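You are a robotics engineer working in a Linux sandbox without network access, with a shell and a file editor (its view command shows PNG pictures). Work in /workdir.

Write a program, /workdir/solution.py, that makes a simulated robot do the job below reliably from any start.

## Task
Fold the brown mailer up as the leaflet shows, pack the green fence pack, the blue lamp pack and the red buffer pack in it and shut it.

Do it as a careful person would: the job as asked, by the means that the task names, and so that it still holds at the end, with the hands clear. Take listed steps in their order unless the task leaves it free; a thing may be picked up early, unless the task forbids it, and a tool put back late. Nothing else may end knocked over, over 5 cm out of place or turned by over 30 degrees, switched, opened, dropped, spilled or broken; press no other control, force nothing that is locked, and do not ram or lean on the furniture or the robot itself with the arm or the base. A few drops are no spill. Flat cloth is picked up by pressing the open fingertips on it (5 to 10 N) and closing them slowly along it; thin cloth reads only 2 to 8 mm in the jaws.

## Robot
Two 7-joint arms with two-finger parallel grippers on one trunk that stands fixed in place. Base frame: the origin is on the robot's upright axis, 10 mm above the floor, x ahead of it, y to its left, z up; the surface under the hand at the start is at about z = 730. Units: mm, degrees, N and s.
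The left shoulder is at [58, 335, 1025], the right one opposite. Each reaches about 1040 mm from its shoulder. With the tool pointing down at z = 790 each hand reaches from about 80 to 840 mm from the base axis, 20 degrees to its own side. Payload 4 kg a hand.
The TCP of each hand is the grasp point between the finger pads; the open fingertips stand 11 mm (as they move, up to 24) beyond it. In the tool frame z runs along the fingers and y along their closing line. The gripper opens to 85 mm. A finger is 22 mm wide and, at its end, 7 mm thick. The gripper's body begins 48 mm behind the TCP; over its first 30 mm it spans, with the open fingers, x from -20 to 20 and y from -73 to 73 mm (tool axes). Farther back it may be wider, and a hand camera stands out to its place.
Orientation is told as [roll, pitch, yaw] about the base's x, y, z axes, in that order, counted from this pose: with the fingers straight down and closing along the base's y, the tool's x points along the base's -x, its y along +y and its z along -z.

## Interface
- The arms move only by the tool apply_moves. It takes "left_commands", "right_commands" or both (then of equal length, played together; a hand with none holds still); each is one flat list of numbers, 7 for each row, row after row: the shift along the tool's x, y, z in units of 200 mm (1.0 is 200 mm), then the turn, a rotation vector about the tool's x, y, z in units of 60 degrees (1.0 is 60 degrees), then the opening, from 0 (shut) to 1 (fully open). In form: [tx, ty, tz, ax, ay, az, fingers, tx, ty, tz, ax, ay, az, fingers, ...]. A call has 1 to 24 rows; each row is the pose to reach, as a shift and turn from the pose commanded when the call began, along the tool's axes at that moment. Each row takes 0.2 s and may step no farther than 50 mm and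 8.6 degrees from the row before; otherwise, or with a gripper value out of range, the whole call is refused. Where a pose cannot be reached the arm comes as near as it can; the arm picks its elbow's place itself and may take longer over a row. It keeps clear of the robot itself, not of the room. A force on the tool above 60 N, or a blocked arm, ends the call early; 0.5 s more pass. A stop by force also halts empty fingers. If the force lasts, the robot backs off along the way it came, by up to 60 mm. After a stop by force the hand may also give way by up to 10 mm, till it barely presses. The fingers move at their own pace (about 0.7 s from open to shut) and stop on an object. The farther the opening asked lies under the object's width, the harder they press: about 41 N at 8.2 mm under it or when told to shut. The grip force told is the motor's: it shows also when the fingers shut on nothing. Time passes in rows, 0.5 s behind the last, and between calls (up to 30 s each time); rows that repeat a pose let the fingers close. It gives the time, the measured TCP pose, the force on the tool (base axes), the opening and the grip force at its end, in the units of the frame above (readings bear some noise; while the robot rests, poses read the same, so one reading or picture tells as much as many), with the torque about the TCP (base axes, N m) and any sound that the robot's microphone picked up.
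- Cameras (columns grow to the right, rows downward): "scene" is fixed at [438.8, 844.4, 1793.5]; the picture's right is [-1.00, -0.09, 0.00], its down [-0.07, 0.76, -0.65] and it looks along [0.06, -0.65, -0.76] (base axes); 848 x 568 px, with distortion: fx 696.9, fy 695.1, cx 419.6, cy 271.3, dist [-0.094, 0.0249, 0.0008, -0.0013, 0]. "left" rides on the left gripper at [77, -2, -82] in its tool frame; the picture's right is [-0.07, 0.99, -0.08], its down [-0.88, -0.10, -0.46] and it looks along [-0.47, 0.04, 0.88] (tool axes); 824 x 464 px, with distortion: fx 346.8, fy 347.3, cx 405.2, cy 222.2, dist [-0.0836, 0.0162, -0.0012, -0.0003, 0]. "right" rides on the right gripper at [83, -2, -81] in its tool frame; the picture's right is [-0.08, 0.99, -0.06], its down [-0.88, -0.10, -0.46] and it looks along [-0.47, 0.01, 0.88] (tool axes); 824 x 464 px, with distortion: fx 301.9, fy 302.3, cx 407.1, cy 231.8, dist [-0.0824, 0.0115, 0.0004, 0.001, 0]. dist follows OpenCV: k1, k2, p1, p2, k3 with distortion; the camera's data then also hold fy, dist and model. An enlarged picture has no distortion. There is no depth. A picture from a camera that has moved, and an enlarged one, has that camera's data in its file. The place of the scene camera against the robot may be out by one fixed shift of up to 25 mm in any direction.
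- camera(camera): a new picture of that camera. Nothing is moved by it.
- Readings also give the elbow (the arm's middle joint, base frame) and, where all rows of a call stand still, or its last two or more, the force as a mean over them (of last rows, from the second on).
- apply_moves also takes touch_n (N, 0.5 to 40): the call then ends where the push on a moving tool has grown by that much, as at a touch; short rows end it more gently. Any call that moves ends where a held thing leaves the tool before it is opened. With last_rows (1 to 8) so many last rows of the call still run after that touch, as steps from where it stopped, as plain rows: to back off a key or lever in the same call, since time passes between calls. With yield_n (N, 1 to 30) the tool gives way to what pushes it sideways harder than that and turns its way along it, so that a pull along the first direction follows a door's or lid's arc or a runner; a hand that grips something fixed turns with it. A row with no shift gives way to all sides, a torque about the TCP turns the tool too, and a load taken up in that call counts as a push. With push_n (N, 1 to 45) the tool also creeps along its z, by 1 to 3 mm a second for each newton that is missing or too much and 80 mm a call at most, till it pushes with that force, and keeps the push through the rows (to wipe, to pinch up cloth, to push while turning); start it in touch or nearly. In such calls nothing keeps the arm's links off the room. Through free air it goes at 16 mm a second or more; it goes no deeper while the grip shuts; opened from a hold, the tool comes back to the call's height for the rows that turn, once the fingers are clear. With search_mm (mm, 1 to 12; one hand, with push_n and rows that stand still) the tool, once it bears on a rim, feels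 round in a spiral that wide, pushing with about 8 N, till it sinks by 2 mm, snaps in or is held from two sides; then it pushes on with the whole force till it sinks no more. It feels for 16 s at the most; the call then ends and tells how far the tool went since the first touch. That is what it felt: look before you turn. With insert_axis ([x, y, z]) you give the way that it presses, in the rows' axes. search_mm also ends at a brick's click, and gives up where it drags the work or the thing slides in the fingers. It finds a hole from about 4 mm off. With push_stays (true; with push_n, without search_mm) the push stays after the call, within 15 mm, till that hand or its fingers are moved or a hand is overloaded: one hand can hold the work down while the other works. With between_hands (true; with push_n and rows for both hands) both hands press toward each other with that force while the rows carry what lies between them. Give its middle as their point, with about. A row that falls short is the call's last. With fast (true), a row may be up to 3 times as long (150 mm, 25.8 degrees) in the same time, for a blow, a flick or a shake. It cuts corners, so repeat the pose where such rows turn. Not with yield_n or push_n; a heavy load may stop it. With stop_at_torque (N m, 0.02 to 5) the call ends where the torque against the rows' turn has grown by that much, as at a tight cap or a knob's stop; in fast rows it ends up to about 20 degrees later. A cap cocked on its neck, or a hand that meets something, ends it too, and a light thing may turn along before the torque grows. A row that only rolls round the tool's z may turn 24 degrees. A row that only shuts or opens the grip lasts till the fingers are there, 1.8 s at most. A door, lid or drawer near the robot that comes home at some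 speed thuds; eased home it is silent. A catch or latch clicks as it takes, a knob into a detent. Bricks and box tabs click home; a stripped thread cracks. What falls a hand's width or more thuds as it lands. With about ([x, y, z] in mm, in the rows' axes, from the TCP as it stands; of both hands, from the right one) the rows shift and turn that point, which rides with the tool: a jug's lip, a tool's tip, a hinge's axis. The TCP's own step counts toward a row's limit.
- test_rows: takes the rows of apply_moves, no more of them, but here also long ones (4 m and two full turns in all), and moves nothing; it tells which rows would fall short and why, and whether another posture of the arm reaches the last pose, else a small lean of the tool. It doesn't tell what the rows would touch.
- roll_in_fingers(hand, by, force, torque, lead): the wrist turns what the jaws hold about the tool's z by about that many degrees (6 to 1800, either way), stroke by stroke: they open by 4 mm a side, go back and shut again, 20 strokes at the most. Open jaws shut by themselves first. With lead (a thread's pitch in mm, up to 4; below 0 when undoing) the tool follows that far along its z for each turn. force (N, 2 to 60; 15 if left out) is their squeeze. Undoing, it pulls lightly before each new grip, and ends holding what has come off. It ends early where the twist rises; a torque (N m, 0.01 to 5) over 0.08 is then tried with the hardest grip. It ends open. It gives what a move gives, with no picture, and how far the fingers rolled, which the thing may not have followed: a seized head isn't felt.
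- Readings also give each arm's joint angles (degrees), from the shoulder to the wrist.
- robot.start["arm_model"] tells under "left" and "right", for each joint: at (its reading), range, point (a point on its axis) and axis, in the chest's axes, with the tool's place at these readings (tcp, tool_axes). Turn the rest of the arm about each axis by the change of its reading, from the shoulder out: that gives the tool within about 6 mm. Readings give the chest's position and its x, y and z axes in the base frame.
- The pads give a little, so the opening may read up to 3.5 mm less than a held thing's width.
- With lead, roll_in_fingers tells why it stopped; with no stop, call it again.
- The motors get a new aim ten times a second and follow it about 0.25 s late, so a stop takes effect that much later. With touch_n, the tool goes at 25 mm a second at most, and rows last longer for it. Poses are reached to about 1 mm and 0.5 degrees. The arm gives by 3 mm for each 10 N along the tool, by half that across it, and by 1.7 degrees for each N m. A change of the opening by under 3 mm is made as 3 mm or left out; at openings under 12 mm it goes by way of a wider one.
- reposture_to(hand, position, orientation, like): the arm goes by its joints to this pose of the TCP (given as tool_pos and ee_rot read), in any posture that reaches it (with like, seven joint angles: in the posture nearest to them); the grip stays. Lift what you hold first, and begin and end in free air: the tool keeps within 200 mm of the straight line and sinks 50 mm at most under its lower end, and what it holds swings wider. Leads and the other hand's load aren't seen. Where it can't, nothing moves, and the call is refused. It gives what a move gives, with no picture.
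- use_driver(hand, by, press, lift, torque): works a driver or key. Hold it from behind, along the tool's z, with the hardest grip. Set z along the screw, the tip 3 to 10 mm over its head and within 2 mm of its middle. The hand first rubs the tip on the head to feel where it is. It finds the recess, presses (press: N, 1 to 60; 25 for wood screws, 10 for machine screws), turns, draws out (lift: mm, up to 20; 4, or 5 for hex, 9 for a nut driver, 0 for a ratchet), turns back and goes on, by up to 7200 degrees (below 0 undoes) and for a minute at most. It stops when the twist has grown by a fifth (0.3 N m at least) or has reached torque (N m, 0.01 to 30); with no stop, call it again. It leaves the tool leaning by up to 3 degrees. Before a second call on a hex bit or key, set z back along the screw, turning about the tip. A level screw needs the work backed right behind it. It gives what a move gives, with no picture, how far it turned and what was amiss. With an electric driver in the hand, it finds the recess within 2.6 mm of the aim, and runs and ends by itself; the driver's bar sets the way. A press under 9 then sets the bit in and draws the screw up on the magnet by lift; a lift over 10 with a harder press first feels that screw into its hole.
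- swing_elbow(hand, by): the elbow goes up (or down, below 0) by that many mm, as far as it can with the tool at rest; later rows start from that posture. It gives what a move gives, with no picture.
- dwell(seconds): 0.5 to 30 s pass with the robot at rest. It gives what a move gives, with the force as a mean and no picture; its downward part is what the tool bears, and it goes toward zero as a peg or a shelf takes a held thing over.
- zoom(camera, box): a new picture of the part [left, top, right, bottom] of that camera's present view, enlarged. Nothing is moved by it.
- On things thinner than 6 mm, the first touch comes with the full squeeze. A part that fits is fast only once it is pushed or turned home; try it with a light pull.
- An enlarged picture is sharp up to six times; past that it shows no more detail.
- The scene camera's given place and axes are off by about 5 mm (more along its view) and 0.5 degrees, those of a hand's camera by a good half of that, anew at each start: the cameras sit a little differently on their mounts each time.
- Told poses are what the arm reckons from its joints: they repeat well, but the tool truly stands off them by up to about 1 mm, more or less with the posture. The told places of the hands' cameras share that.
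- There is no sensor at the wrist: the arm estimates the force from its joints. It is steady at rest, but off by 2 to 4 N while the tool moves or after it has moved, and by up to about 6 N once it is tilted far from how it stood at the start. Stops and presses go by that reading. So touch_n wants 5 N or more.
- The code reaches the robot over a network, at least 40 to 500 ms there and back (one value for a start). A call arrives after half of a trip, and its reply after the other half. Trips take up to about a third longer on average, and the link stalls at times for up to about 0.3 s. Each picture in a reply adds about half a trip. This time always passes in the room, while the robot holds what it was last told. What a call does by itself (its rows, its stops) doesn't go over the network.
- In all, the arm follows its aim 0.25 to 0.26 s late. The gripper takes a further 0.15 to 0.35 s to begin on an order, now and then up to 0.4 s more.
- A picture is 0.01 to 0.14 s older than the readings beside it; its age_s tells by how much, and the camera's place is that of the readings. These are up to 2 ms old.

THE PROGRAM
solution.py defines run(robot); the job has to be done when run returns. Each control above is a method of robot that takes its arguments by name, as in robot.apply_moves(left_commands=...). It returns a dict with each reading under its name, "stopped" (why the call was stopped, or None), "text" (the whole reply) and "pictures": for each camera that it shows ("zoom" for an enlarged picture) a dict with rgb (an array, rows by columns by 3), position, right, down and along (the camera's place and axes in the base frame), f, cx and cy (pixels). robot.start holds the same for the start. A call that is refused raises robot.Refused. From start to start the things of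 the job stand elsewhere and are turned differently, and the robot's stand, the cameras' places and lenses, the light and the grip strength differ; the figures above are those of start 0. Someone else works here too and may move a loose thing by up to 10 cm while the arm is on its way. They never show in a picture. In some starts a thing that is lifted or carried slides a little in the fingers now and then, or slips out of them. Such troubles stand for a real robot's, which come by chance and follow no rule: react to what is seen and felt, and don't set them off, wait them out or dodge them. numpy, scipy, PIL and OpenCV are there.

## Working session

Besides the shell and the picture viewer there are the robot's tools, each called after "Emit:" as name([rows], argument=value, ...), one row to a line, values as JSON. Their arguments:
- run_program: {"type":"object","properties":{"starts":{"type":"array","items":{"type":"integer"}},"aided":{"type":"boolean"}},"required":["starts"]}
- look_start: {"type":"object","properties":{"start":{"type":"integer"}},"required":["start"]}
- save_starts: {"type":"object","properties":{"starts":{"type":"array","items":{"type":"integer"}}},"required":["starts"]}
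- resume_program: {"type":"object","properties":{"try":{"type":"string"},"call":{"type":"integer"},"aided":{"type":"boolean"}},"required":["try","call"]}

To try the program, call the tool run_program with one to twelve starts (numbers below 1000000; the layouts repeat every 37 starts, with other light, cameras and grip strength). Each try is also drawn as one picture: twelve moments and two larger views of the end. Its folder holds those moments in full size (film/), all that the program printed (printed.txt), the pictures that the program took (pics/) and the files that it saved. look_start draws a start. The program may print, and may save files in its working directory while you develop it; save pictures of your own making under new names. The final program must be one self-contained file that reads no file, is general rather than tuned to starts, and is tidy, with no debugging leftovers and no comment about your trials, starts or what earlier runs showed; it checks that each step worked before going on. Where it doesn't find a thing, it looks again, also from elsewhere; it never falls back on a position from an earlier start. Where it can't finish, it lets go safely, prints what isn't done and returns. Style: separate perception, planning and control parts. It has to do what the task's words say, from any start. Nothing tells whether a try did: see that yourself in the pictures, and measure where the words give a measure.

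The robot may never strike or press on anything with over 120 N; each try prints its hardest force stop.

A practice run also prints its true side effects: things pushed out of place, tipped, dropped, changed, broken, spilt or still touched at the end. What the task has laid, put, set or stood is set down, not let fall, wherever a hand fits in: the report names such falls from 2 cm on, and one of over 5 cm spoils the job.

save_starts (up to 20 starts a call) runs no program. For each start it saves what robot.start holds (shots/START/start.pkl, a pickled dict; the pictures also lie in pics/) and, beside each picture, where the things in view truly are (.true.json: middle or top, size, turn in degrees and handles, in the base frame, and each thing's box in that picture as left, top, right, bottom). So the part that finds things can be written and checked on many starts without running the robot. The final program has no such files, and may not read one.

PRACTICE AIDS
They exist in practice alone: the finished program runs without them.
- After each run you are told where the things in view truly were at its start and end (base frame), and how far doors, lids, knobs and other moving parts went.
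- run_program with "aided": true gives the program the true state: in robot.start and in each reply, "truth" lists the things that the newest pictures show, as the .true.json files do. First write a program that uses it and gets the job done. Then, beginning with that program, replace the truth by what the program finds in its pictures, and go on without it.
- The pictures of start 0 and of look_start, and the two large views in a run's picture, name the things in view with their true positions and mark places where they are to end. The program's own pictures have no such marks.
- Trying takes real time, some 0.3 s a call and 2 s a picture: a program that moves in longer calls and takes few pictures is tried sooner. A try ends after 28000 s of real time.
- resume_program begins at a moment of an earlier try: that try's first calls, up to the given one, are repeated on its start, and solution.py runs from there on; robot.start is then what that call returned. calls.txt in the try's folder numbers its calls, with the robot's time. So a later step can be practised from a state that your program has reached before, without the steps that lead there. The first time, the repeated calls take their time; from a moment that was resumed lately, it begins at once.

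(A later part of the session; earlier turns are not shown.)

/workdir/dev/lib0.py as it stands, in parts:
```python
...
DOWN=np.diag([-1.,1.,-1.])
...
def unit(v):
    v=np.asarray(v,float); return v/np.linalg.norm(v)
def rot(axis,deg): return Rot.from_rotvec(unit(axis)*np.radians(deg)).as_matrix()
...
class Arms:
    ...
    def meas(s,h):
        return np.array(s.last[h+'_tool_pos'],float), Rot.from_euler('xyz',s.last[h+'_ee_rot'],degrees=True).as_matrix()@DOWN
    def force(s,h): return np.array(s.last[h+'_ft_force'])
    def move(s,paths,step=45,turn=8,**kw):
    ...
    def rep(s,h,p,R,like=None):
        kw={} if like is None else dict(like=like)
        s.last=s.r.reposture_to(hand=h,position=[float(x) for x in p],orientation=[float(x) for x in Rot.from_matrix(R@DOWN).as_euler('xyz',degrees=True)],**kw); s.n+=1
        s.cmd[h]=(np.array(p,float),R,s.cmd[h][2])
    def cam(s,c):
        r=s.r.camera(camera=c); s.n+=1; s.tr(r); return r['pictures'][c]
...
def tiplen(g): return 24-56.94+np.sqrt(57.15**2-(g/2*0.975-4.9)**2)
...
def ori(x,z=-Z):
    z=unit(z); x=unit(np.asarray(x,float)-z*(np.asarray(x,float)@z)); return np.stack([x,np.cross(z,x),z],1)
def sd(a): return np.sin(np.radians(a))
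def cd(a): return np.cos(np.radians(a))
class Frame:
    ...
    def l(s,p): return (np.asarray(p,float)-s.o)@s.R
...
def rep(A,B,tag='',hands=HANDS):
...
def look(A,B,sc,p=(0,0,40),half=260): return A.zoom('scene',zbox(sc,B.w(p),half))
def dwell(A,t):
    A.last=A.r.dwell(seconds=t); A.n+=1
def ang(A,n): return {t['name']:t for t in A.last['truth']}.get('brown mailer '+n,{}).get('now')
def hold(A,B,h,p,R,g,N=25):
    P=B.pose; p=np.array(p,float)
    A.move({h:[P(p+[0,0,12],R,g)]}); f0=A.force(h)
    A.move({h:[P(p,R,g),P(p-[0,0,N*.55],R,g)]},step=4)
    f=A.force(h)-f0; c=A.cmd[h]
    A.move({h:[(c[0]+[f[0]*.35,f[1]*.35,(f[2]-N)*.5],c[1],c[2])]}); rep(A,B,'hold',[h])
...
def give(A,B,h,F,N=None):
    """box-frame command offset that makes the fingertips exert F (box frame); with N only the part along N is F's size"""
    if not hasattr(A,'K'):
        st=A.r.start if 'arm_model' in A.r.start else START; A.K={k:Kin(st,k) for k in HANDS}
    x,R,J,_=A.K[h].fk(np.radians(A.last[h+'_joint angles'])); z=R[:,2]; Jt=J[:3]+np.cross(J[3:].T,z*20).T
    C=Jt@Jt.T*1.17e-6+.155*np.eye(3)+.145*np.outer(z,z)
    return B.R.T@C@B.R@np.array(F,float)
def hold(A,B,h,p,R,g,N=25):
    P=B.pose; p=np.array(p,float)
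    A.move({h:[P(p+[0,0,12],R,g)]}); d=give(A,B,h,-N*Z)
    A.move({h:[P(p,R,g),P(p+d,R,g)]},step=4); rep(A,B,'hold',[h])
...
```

```bash
cd /workdir; cat >> dev/lib0.py <<'X'
def truthframe(A,B):
    T={t['name']:t for t in A.last['truth']}; m=T.get('brown mailer'); d=np.zeros(3)
    for n,t in T.items():
        o=n.replace('right','left')
        if 'right' in n and o in T and 'outer' in n: d+=np.array(t['pivot'])-T[o]['pivot']
    return Frame([*m['centre'][:2],B.o[2]],m['yaw'])
def stick(d,tilt):
    d=unit(d); return ori(d,d*sd(tilt)-Z*cd(tilt))
X
cat > dev/e.py <<'X'
def run(robot):
    A=Arms(robot); sc=robot.start['pictures']['scene']; B=Frame([515,-13,741.5],-103); L,W,H=211,134,67
    P=B.pose; R=ori(-U); u=50; ve=-W/2-H; RL=rot(U,-12)@ori(V); h='right'
    A.move({'right':[P([200,ve-20,150],R,0),P([u,ve-20,100],R,0)],'left':[P([-150,0,150],ori(U),85),P([-100,0,100],RL,85)]})
    A.move({'left':[P([0,40,40],RL,85)]}); A.cam('scene')
    hold(A,B,'left',[0,40,5],RL,85,38)
    off=R.T@(V*7); G=lambda f: give(A,B,h,f); E=np.array([u,ve,0.]); F=17
    A.move({h:[P(E-V*9+Z*8,R,0,off)]}); f0=A.force(h)@B.R
    def at(): return B.l(A.meas(h)[0]+A.meas(h)[1]@(off+[0,0,tiplen(0)]))
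    def say(t): print('  ',A.n,t,ang(A,'front wall'),f0-A.force(h)@B.R,at()-E)
    dn=G(-3*Z)
    A.move({h:[P(E+V*k+dn,R,0,off) for k in (-7,-4,-2,0)]+[P(E+dn+G(V*F),R,0,off)]},step=3); say('push')
    C=at(); r=-C[1]-W/2+1
    arc=lambda a,r: np.array([u,1-W/2-r*cd(a),r*sd(a)])
    A.move({h:[P(arc(a,r)+G(rot(U,-a)@[0,F,7*min(1,a/19)]),R,0,off) for a in (0,2,5,9,14,20,27,34,41,48,55,62,69,76,83,90)]}); say('arc')
    rep(A,B)
    A.move({h:[P(arc(a,r+d),R,0,off) for a,d in ((83,0),(76,2),(72,6),(72,30))]},step=8); say('rel')
    A.move({'left':[P([0,40,30],RL,85),P([-30,40,120],RL,85)],h:[P([200,-100,130],R,0)]}); rep(A,B)
    a=ang(A,'front wall'); RP=ori(-U)
    pw=lambda a,r,g,u=-25: P([u,1.5-W/2-r*cd(a),1.5+r*sd(a)],rot(U,90-a)@RP,g)
    A.move({'left':[pw(a,H+30,40),pw(a,H-32,40)]}); A.move({'left':[pw(a,H-32,0)]}); A.cam('scene');dwell(A,.5); rep(A,B,'pinch')
    A.move({'left':[pw(k,H-32,0) for k in np.linspace(a,107,8)]}); rep(A,B,'107')
    A.move({'left':[pw(k,H-32,0) for k in np.linspace(107,88,4)]}); rep(A,B,'88')
    up=lambda q,z: (q[0]+Z*z,q[1],q[2])
    A.move({'left':[up(pw(88,H-32,0),10),up(pw(76,H-32,0),10)]},turn=3); rep(A,B,'tilt'); look(A,B,sc,[0,100,30],330)
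    B=Frame([440,-10,741.5],-95); P=B.pose
    A.move({'left':[up(pw(76,H-32,0),10)]},step=15,turn=3); rep(A,B,'moved')
    RS=stick(-U,50); r=H+W+11; ut=L/2-13.5-22
    A.move({h:[P([ut+100,W/2+r,120],RS,0),P([ut+60,W/2+r,11],RS,0),P([ut,W/2+r,11],RS,0)]}); rep(A,B,'stick'); look(A,B,sc,[80,W/2+r,30],130); A.cam('scene')
    A.move({'left':[pw(88,H-32,0)]},turn=3); rep(A,B,'down')
    A.move({'left':[pw(88,H-32,40)]}); RH=rot(U,20)@ori(-U)
    A.move({'left':[pw(88,H+20,40),P([0,-10,H+20],RP,0)]}); rep(A,B,'free')
    RH=rot(U,20)@ori(V)
    A.move({'left':[P([0,-10,H+40],ori(V),85),P([0,-10,H+40],ori(U),85),P([0,-10,H+40],ori(-V),85)]})
    RH=rot(U,22)@ori(-V); A.move({'left':[P([0,-40,H+10],RH,85)]})
    hold(A,B,'left',[0,-8,8],RH,85,30)
    arc=lambda a: P([ut,W/2+r*cd(a)+10*sd(a),max(11,r*sd(a)-25*cd(a))],RS,0)
    for a0,a1 in ((10,40),(40,80),(80,115)):
        A.move({h:[arc(a) for a in range(a0,a1+1,5)]}); look(A,B,sc,[0,60,100],330); dwell(A,.5); rep(A,B,a1)
    A.move({h:[arc(a) for a in range(115,74,-5)]+[P([ut+120,130,220],RS,0)]}); rep(A,B,'rel'); look(A,B,sc,[0,60,100],330)
X
dev/mk
```

```text
(no output)
```

Emit:
run_program(starts=[19], aided=true)

```text
start 19: the program ran to its end; ended at 61 s after 28 calls; force stops 0; side effects: none; picture: runs/021_start19/film.png
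truly, at the start (base frame, mm): brown mailer middle [515.0, -13.0, 743.0], turned -103.0 degrees; green fence pack middle [534.0, -325.0, 749.0], turned 155.0 degrees; brown mailer inside top [519.0, -14.0, 744.0], turned -103.0 degrees; blue lamp pack middle [382.0, 306.0, 750.0], turned 89.0 degrees; red buffer pack middle [464.0, 337.0, 749.0], turned -88.0 degrees; brown mailer left inner wall middle [563.0, 195.0, 743.0], turned to 0.0 degrees (shut 90.0, open 0.0); brown mailer left front ear middle [448.0, 139.0, 743.0], turned to -0.0 degrees (shut 90.0, open 0.0); brown mailer left wall top middle [555.0, 160.0, 743.0], turned to 0.0 degrees (shut 90.0, open 0.0); brown mailer left outer wall middle [546.0, 123.0, 743.0], turned to 0.0 degrees (shut 90.0, open 0.0); blue plug middle [546.0, 464.0, 748.0], turned 102.0 degrees; brown mailer right outer wall middle [484.0, -149.0, 743.0], turned to 0.0 degrees (shut 90.0, open 0.0); brown mailer right wall top middle [475.0, -185.0, 743.0], turned to 0.0 degrees (shut 90.0, open 0.0); brown mailer right front ear middle [388.0, -119.0, 743.0], turned to -0.0 degrees (shut 90.0, open 0.0); brown mailer right inner wall middle [467.0, -220.0, 743.0], turned to 0.0 degrees (shut 90.0, open 0.0); brown mailer left back ear middle [641.0, 94.0, 743.0], turned to 0.0 degrees (shut 90.0, open 0.0); yellow plug middle [578.0, 486.0, 748.0], turned 103.0 degrees
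truly, at the end (base frame, mm): brown mailer middle [459.0, -9.0, 743.0], turned -95.0 degrees; green fence pack middle [534.0, -325.0, 749.0], turned 155.0 degrees; brown mailer inside top [463.0, -10.0, 744.0], turned -95.0 degrees; blue lamp pack middle [382.0, 306.0, 750.0], turned 89.0 degrees; red buffer pack middle [464.0, 337.0, 749.0], turned -88.0 degrees; brown mailer right lid wing middle [647.0, -147.0, 743.0], turned to 0.5 degrees (shut 90.0, open 0.0); brown mailer tuck flap middle [753.0, -36.0, 743.0], turned to 0.0 degrees (shut 90.0, open 0.0); brown mailer front wall middle [373.0, -1.0, 770.0], turned to 54.2 degrees (shut 90.0, open 0.0); brown mailer lid middle [658.0, -28.0, 743.0], turned to 0.0 degrees (shut 90.0, open 0.0); brown mailer right back ear middle [546.0, -150.0, 743.0], turned to 0.5 degrees (shut 90.0, open 0.0); brown mailer right front ear middle [361.0, -133.0, 769.0], turned to -0.0 degrees (shut 90.0, open 0.0); brown mailer left front ear middle [386.0, 130.0, 769.0], turned to 0.0 degrees (shut 90.0, open 0.0); brown mailer back wall middle [559.0, -19.0, 743.0], turned to -0.0 degrees (shut 90.0, open 0.0); brown mailer right outer wall middle [446.0, -148.0, 743.0], turned to 0.2 degrees (shut 90.0, open 0.0); brown mailer left outer wall middle [472.0, 130.0, 743.0], turned to 0.0 degrees (shut 90.0, open 0.0); brown mailer right wall top middle [443.0, -185.0, 743.0], turned to -0.0 degrees (shut 90.0, open 0.0)
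truly, parts that move: brown mailer left inner wall turns from 90 (shut) to 0 (open) degrees: 0 at the start, 0 to 0 on the way, 0 at the end; brown mailer left front ear turns from 90 (shut) to 0 (open) degrees: -0 at the start, -0 to -0 on the way, 0 at the end; brown mailer left wall top turns from 90 (shut) to 0 (open) degrees: 0 at the start, 0 to 0 on the way, 0 at the end; brown mailer left outer wall turns from 90 (shut) to 0 (open) degrees: 0 at the start, 0 to 0.1 on the way, 0 at the end; brown mailer right outer wall turns from 90 (shut) to 0 (open) degrees: 0 at the start, 0 to 0.4 on the way, 0.2 at the end; brown mailer right wall top turns from 90 (shut) to 0 (open) degrees: 0 at the start, 0 to 0 on the way, -0 at the end; brown mailer right front ear turns from 90 (shut) to 0 (open) degrees: -0 at the start, -0 to -0 on the way, -0 at the end; brown mailer right inner wall turns from 90 (shut) to 0 (open) degrees: 0 at the start, 0 to 0 on the way, -0 at the end
6 hold: L[-0.6 40.3 3.5] f[ 0 -1 38] box[0 0 2]0/0
   8 push 0.0 [ 0.7 14.3 -0.8] [ 0.9  2.3 -0.2]
   9 arc 89.5 [ -0.4   3.6 -16.2] [ 1.1 70.2 66.3]
9 : L[-1.3 41.9 3.3] f[-2 1 37] R[ 51.1 -70.8 66.3] f[ 0 -2 18] box[0 2 2]1/0 F=90
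   10 rel 43.3 [-0.4  0.1  1.8] [ 0.1 39.2 90.9]
11 : L[-29.9 40.1 119.1] f[ 0 1 -2] R[199.8 -99.4 130.2] f[-1 1 0] box[-1 -2 2]0/0 F=43
15 pinch: L[-25. -91.1 25.6] f[-1 2 -1] R[199.8 -99.4 130.1] f[0 1 0] box[-1 0 2]0/1 F=43
16 107: L[-24.9 -54.6 34.6] f[-1 -1 1] R[199.8 -99.5 130.1] f[0 2 0] box[-2 3 2]0/1 F=106 B=1
17 88: L[-25.1 -66.4 36. ] f[ 1 0 -1] R[199.8 -99.5 130.2] f[1 1 0] box[-3 2 2]0/1 F=87 B=1
18 tilt: L[-25. -74. 44.6] f[ 1 0 -3] R[199.8 -99.4 130. ] f[ 0 2 -1] box[-2 1 8]1/4 F=72 B=2
20 moved: L[-25.7 -73.4 45.6] f[-1 1 -1] R[180.4 -51.3 130. ] f[ 0 2 -1] box[-3 2 8]0/4 F=72 B=2
21 stick: L[-25.2 -73.4 45.3] f[1 1 1] R[ 69.2 278.9 11.1] f[0 3 2] box[-3 2 8]0/4 F=72 lid=2 B=2
24 down: L[-25. -66.7 36.3] f[ 1 -1 0] R[ 69.4 279. 11.4] f[0 2 1] box[-2 2 2]0/1 F=87
26 free: L[ -0.2 -10.2 87. ] f[-1 0 -1] R[ 69.5 278.9 11.4] f[0 3 2] box[-3 19 2]0/0 F=54
  ! 28 left hand OOR: row 1 (row 1: joint 6, 7 at its end (1 is at the shoulder); short by 1.0 mm and 7.0 degrees)
SHORT
```

```bash
cd /workdir; cat > dev/e.py <<'X'
def run(robot):
    A=Arms(robot); B=Frame([513,-12,741.5],-103); L,W,H=211,134,67
    sc=A.cam('scene')
    P=B.pose; R=ori(-U); u=50; RL=rot(U,-15)@ori(V); h='right'
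    A.move({'left':[P([-10,50,40],RL,85)]})
    hold(A,B,'left',[-10,50,5],RL,85,30); r=H-12
    def pw(a,r=r,t=None):
        t=np.interp(a,[40,110,180],[30,0,0]); Q=rot(U,t)@R
        return P([u,1.5-W/2-r*cd(a)-1.5*sd(a),1.5+r*sd(a)-1.5*cd(a)],Q,0,R.T@(V*7))
    A.move({h:[pw(25,110),pw(25)]}); A.cam('scene'); a=30
    for top,dw in ((90,0),(90,10),(110,0),(125,0),(140,0),(155,0),(170,0),(178,0),(178,10)):
        f0=A.force(h)@B.R
        A.move({h:[pw(k) for k in np.linspace(a,top,8)]})
        if dw: dwell(A,dw)
        f=f0-A.force(h)@B.R; b=ang(A,'front wall'); a=top*.5-8
        A.move({h:[pw(k) for k in np.linspace(top,a,8)]}); c=ang(A,'front wall'); dwell(A,3)
        print(A.n,top,dw,b,f,'Ft',round(f[1]*sd(b)+f[2]*cd(b),1),c,ang(A,'front wall'))
        if b<top-10: break
    dwell(A,30); rep(A,B)
X
dev/mk
```

```text
(no output)
```

Emit:
resume_program(try="021_start19", call=11, aided=true)

```text
start 19: the program ran to its end; ended at 126 s after 26 calls; force stops 0; side effects: parcel is still touched; parcel front is still touched; picture: runs/022_start19/film.png
truly, at the start (base frame, mm): brown mailer middle [515.0, -13.0, 743.0], turned -103.0 degrees; green fence pack middle [534.0, -325.0, 749.0], turned 155.0 degrees; brown mailer inside top [519.0, -14.0, 744.0], turned -103.0 degrees; blue lamp pack middle [382.0, 306.0, 750.0], turned 89.0 degrees; red buffer pack middle [464.0, 337.0, 749.0], turned -88.0 degrees; brown mailer left inner wall middle [563.0, 195.0, 743.0], turned to 0.0 degrees (shut 90.0, open 0.0); brown mailer left front ear middle [448.0, 139.0, 743.0], turned to -0.0 degrees (shut 90.0, open 0.0); brown mailer left wall top middle [555.0, 160.0, 743.0], turned to 0.0 degrees (shut 90.0, open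 0.0); brown mailer left outer wall middle [546.0, 123.0, 743.0], turned to 0.0 degrees (shut 90.0, open 0.0); blue plug middle [546.0, 464.0, 748.0], turned 102.0 degrees; brown mailer right outer wall middle [484.0, -149.0, 743.0], turned to 0.0 degrees (shut 90.0, open 0.0); brown mailer right wall top middle [475.0, -185.0, 743.0], turned to 0.0 degrees (shut 90.0, open 0.0); brown mailer right front ear middle [388.0, -119.0, 743.0], turned to -0.0 degrees (shut 90.0, open 0.0); brown mailer right inner wall middle [467.0, -220.0, 743.0], turned to 0.0 degrees (shut 90.0, open 0.0); brown mailer left back ear middle [641.0, 94.0, 743.0], turned to 0.0 degrees (shut 90.0, open 0.0); yellow plug middle [578.0, 486.0, 748.0], turned 103.0 degrees
truly, at the end (base frame, mm): brown mailer middle [513.0, -11.0, 743.0], turned -103.0 degrees; green fence pack middle [534.0, -325.0, 749.0], turned 155.0 degrees; brown mailer inside top [517.0, -12.0, 744.0], turned -103.0 degrees; blue lamp pack middle [382.0, 306.0, 750.0], turned 89.0 degrees; red buffer pack middle [464.0, 337.0, 749.0], turned -88.0 degrees; brown mailer back wall middle [611.0, -33.0, 743.0], turned to 0.0 degrees (shut 90.0, open 0.0); brown mailer front wall middle [439.0, 5.0, 775.0], turned to 75.6 degrees (shut 90.0, open 0.0); brown mailer right front ear middle [407.0, -123.0, 773.0], turned to -7.6 degrees (shut 90.0, open 0.0); brown mailer left back ear middle [639.0, 96.0, 743.0], turned to 0.0 degrees (shut 90.0, open 0.0); brown mailer left outer wall middle [543.0, 125.0, 743.0], turned to 0.0 degrees (shut 90.0, open 0.0); brown mailer lid middle [708.0, -55.0, 743.0], turned to -0.0 degrees (shut 90.0, open 0.0); brown mailer right back ear middle [581.0, -162.0, 743.0], turned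 to 0.0 degrees (shut 90.0, open 0.0); brown mailer right outer wall middle [482.0, -148.0, 743.0], turned to 0.0 degrees (shut 90.0, open 0.0); brown mailer left wall top middle [551.0, 161.0, 743.0], turned to 0.0 degrees (shut 90.0, open 0.0); brown mailer right wall top middle [474.0, -184.0, 743.0], turned to -0.0 degrees (shut 90.0, open 0.0); brown mailer left front ear middle [464.0, 135.0, 773.0], turned to -7.6 degrees (shut 90.0, open 0.0)
truly, parts that move: brown mailer left inner wall turns from 90 (shut) to 0 (open) degrees: 0 at the start, 0 to 0 on the way, 0 at the end; brown mailer left front ear turns from 90 (shut) to 0 (open) degrees: -0 at the start, -16.4 to -0 on the way, -7.6 at the end; brown mailer left wall top turns from 90 (shut) to 0 (open) degrees: 0 at the start, 0 to 0 on the way, 0 at the end; brown mailer left outer wall turns from 90 (shut) to 0 (open) degrees: 0 at the start, 0 to 0.2 on the way, 0 at the end; brown mailer right outer wall turns from 90 (shut) to 0 (open) degrees: 0 at the start, 0 to 0.2 on the way, 0 at the end; brown mailer right wall top turns from 90 (shut) to 0 (open) degrees: 0 at the start, 0 to 0 on the way, -0 at the end; brown mailer right front ear turns from 90 (shut) to 0 (open) degrees: -0 at the start, -16.4 to -0 on the way, -7.6 at the end; brown mailer right inner wall turns from 90 (shut) to 0 (open) degrees: 0 at the start, 0 to 0 on the way, -0 at the end
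4 hold: L[-10.9 49.3 4.1] f[ 0 0 29] box[-1 0 2]0/0 F=43
9 90 0 91.6 [0.2 4.  0.7] Ft 3.9 47.5 47.5
13 90 10 91.7 [0.8 2.1 1.1] Ft 2.1 52.7 52.7
16 110 0 109.4 [-1.9  4.2 -2.5] Ft 4.8 56.9 56.9
19 125 0 122.8 [-0.5  4.6  1.1] Ft 3.3 62.6 62.6
22 140 0 135.6 [-1.1  4.9 -2.7] Ft 5.3 69.3 69.1
25 155 0 143.7 [ -2.9   8.9 -14.8] Ft 17.2 76.0 75.5
26 : L[-11.3 49.1 4.5] f[-1 0 30] R[ 50.3 -94. 51.5] f[ 0 2 -2] box[-1 0 2]0/0 F=76 rfe=-8 lfe=-8
```

```bash
cd /workdir; python3 - <<'X'
s=open('dev/e.py').read()
s=s.replace("((90,0),(90,10),(110,0),(125,0),(140,0),(155,0),(170,0),(178,0),(178,10))","((90,0),(90,3),(90,10),(90,30),(90,120),(125,0),(125,10),(125,30),(125,60),(140,30),(140,60),(145,30))").replace("if dw: dwell(A,dw)","for k in range(0,dw,30): dwell(A,min(dw,30))")
open('dev/e.py','w').write(s)
X
dev/mk
```

```text
(no output)
```

Emit:
resume_program(try="021_start19", call=11, aided=true)

```text
start 19: the program ran to its end; ended at 558 s after 58 calls; force stops 0; side effects: parcel is still touched; picture: runs/023_start19/film.png
truly, at the start (base frame, mm): brown mailer middle [515.0, -13.0, 743.0], turned -103.0 degrees; green fence pack middle [534.0, -325.0, 749.0], turned 155.0 degrees; brown mailer inside top [519.0, -14.0, 744.0], turned -103.0 degrees; blue lamp pack middle [382.0, 306.0, 750.0], turned 89.0 degrees; red buffer pack middle [464.0, 337.0, 749.0], turned -88.0 degrees; brown mailer left inner wall middle [563.0, 195.0, 743.0], turned to 0.0 degrees (shut 90.0, open 0.0); brown mailer left front ear middle [448.0, 139.0, 743.0], turned to -0.0 degrees (shut 90.0, open 0.0); brown mailer left wall top middle [555.0, 160.0, 743.0], turned to 0.0 degrees (shut 90.0, open 0.0); brown mailer left outer wall middle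 [546.0, 123.0, 743.0], turned to 0.0 degrees (shut 90.0, open 0.0); blue plug middle [546.0, 464.0, 748.0], turned 102.0 degrees; brown mailer right outer wall middle [484.0, -149.0, 743.0], turned to 0.0 degrees (shut 90.0, open 0.0); brown mailer right wall top middle [475.0, -185.0, 743.0], turned to 0.0 degrees (shut 90.0, open 0.0); brown mailer right front ear middle [388.0, -119.0, 743.0], turned to -0.0 degrees (shut 90.0, open 0.0); brown mailer right inner wall middle [467.0, -220.0, 743.0], turned to 0.0 degrees (shut 90.0, open 0.0); brown mailer left back ear middle [641.0, 94.0, 743.0], turned to 0.0 degrees (shut 90.0, open 0.0); yellow plug middle [578.0, 486.0, 748.0], turned 103.0 degrees
truly, at the end (base frame, mm): brown mailer middle [513.0, -12.0, 743.0], turned -102.0 degrees; green fence pack middle [534.0, -325.0, 749.0], turned 155.0 degrees; brown mailer inside top [517.0, -13.0, 744.0], turned -102.0 degrees; blue lamp pack middle [382.0, 306.0, 750.0], turned 89.0 degrees; red buffer pack middle [464.0, 337.0, 749.0], turned -88.0 degrees; brown mailer back wall middle [611.0, -34.0, 743.0], turned to 0.0 degrees (shut 90.0, open 0.0); brown mailer front wall middle [443.0, 3.0, 776.0], turned to 83.1 degrees (shut 90.0, open 0.0); brown mailer right front ear middle [415.0, -126.0, 775.0], turned to -0.8 degrees (shut 90.0, open 0.0); brown mailer left back ear middle [638.0, 96.0, 743.0], turned to 0.0 degrees (shut 90.0, open 0.0); brown mailer left outer wall middle [543.0, 124.0, 743.0], turned to 0.0 degrees (shut 90.0, open 0.0); brown mailer lid middle [708.0, -55.0, 743.0], turned to -0.0 degrees (shut 90.0, open 0.0); brown mailer right back ear middle [581.0, -163.0, 743.0], turned to 0.0 degrees (shut 90.0, open 0.0); brown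 mailer right outer wall middle [483.0, -148.0, 743.0], turned to 0.0 degrees (shut 90.0, open 0.0); brown mailer left front ear middle [472.0, 132.0, 775.0], turned to -0.8 degrees (shut 90.0, open 0.0); brown mailer left wall top middle [551.0, 160.0, 743.0], turned to -0.0 degrees (shut 90.0, open 0.0); brown mailer right wall top middle [475.0, -185.0, 743.0], turned to -0.0 degrees (shut 90.0, open 0.0)
truly, parts that move: brown mailer left inner wall turns from 90 (shut) to 0 (open) degrees: 0 at the start, 0 to 0 on the way, 0 at the end; brown mailer left front ear turns from 90 (shut) to 0 (open) degrees: -0 at the start, -9.4 to -0 on the way, -0.8 at the end; brown mailer left wall top turns from 90 (shut) to 0 (open) degrees: 0 at the start, 0 to 0 on the way, -0 at the end; brown mailer left outer wall turns from 90 (shut) to 0 (open) degrees: 0 at the start, 0 to 0.2 on the way, 0 at the end; brown mailer right outer wall turns from 90 (shut) to 0 (open) degrees: 0 at the start, 0 to 0.2 on the way, 0 at the end; brown mailer right wall top turns from 90 (shut) to 0 (open) degrees: 0 at the start, 0 to 0 on the way, -0 at the end; brown mailer right front ear turns from 90 (shut) to 0 (open) degrees: -0 at the start, -9.4 to -0 on the way, -0.8 at the end; brown mailer right inner wall turns from 90 (shut) to 0 (open) degrees: 0 at the start, 0 to 0 on the way, -0 at the end
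4 hold: L[-10.9 49.3 4.1] f[ 0 0 29] box[-1 0 2]0/0 F=43
9 90 0 91.6 [0.2 4.  0.7] Ft 3.9 47.5 47.5
13 90 3 91.7 [0.9 2.3 1.1] Ft 2.2 51.4 51.4
17 90 10 91.8 [0.7 1.8 0.1] Ft 1.8 52.8 52.8
21 90 30 92.3 [ 0.9  5.6 -0.1] Ft 5.6 53.3 53.3
28 90 120 91.6 [-2.   4.6 -0.3] Ft 4.6 53.3 53.3
31 125 0 122.4 [-0.3  3.1 -2.4] Ft 3.9 61.9 61.7
35 125 10 123.8 [-0.2  2.6 -2.8] Ft 3.7 72.8 72.8
39 125 30 123.5 [ 0.   2.5 -2.7] Ft 3.6 72.8 72.8
44 125 60 123.6 [-0.4  4.  -2.7] Ft 4.8 72.9 72.9
48 140 30 136.1 [-0.4  3.7 -4.9] Ft 6.1 80.9 80.9
53 140 60 136.3 [-0.3  2.5 -2.6] Ft 3.6 81.0 81.0
57 145 30 139.5 [ 1.8  6.6 -6. ] Ft 8.8 83.1 83.1
58 : L[-11.3 49.2 4.1] f[-1 0 29] R[ 49.9 -98.6 48.7] f[ 1 2 -1] box[0 0 2]1/0 F=83 rfe=-1 lfe=-1
```

```bash
cd /workdir
cat >> dev/lib0.py <<'X'
def survey(A):
    A.move({'left':[(np.array([330.,430,1050]),DOWN,85)],'right':[(np.array([330.,-430,1050]),DOWN,85)]})
    sc=A.cam('scene'); T=A.T; m=T['brown mailer']; d=np.zeros(3)
    for n,t in T.items():
        o=n.replace('right','left')
        if 'right' in n and o in T:
            for k in ('centre','pivot'): e=np.array(t[k])-T[o][k]; d+=e*np.linalg.norm(e)
    B=Frame([*m['centre'][:2],m['centre'][2]-1.5],np.degrees(np.arctan2(d[1],d[0]))); L,W=m['size'][:2]
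    H=np.mean([abs(B.l(T[k]['centre'])[0])-L/2-3.6 for k in T if 'wall top' in k])
    print('frame',B.o,round(B.yaw,1),L,W,round(H,1)); return sc,B,L,W,H
X
cat > dev/e.py <<'X'
def run(robot):
    A=Arms(robot); sc,B,L,W,H=survey(A)
    P=B.pose; R=ori(-U); u=60; ve=-W/2-H; RL=rot(V,-10)@rot(U,-8)@ori(V); h='right'
    A.move({'right':[P([200,ve-20,150],R,0),P([u,ve-20,100],R,0)],'left':[P([-150,0,150],ori(U),85),P([-100,0,100],RL,85)]})
    A.move({'left':[P([-10,45,40],RL,85)]}); A.cam('right')
    hold(A,B,'left',[-10,45,11],RL,85,38)
    off=R.T@(V*7); G=lambda f: give(A,B,h,f); E=np.array([u,ve,0.]); F=17
    A.move({h:[P(E-V*9+Z*8,R,0,off)]}); f0=A.force(h)@B.R
    def at(): return B.l(A.meas(h)[0]+A.meas(h)[1]@(off+[0,0,tiplen(0)]))
    dn=G(-3*Z)
    A.move({h:[P(E+V*k+dn,R,0,off) for k in (-7,-4,-2,0)]+[P(E+dn+G(V*F),R,0,off)]},step=3)
    C=at(); r=-C[1]-W/2+1
    arc=lambda a,r: np.array([u,1-W/2-r*cd(a),r*sd(a)])
    A.move({h:[P(arc(a,r)+G(rot(U,-a)@[0,F,7*min(1,a/19)]),R,0,off) for a in (0,2,5,9,14,20,27,34,41,48,55,62,69,76,83,90)]}); rep(A,B,'arc')
    A.move({h:[P(arc(a,r+d),R,0,off) for a,d in ((83,0),(76,2),(72,6),(72,30))]},step=8); print(ang(A,'front wall'))
    r=H-12
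    def pw(a,r=r,t=None):
        t=np.interp(a,[40,110,180],[30,0,0]); Q=rot(U,t)@R
        return P([u,1.5-W/2-r*cd(a)-1.5*sd(a),1.5+r*sd(a)-1.5*cd(a)],Q,0,R.T@(V*7))
    A.move({h:[pw(45,H+40),pw(20,H+40),pw(20)]}); a=20
    for top,dw in ((90,12),(142,12)):
        f0=A.force(h)@B.R
        A.move({h:[pw(k) for k in np.linspace(a,top,8)]})
        dwell(A,dw)
        f=f0-A.force(h)@B.R; b=ang(A,'front wall'); a=top*.35-8
        A.move({h:[pw(k) for k in np.linspace(top,a,8)]}); c=ang(A,'front wall')
        print(A.n,top,b,'Ft',b and round(f[1]*sd(b)+f[2]*cd(b),1),c)
X
dev/mk
```

```text
(no output)
```

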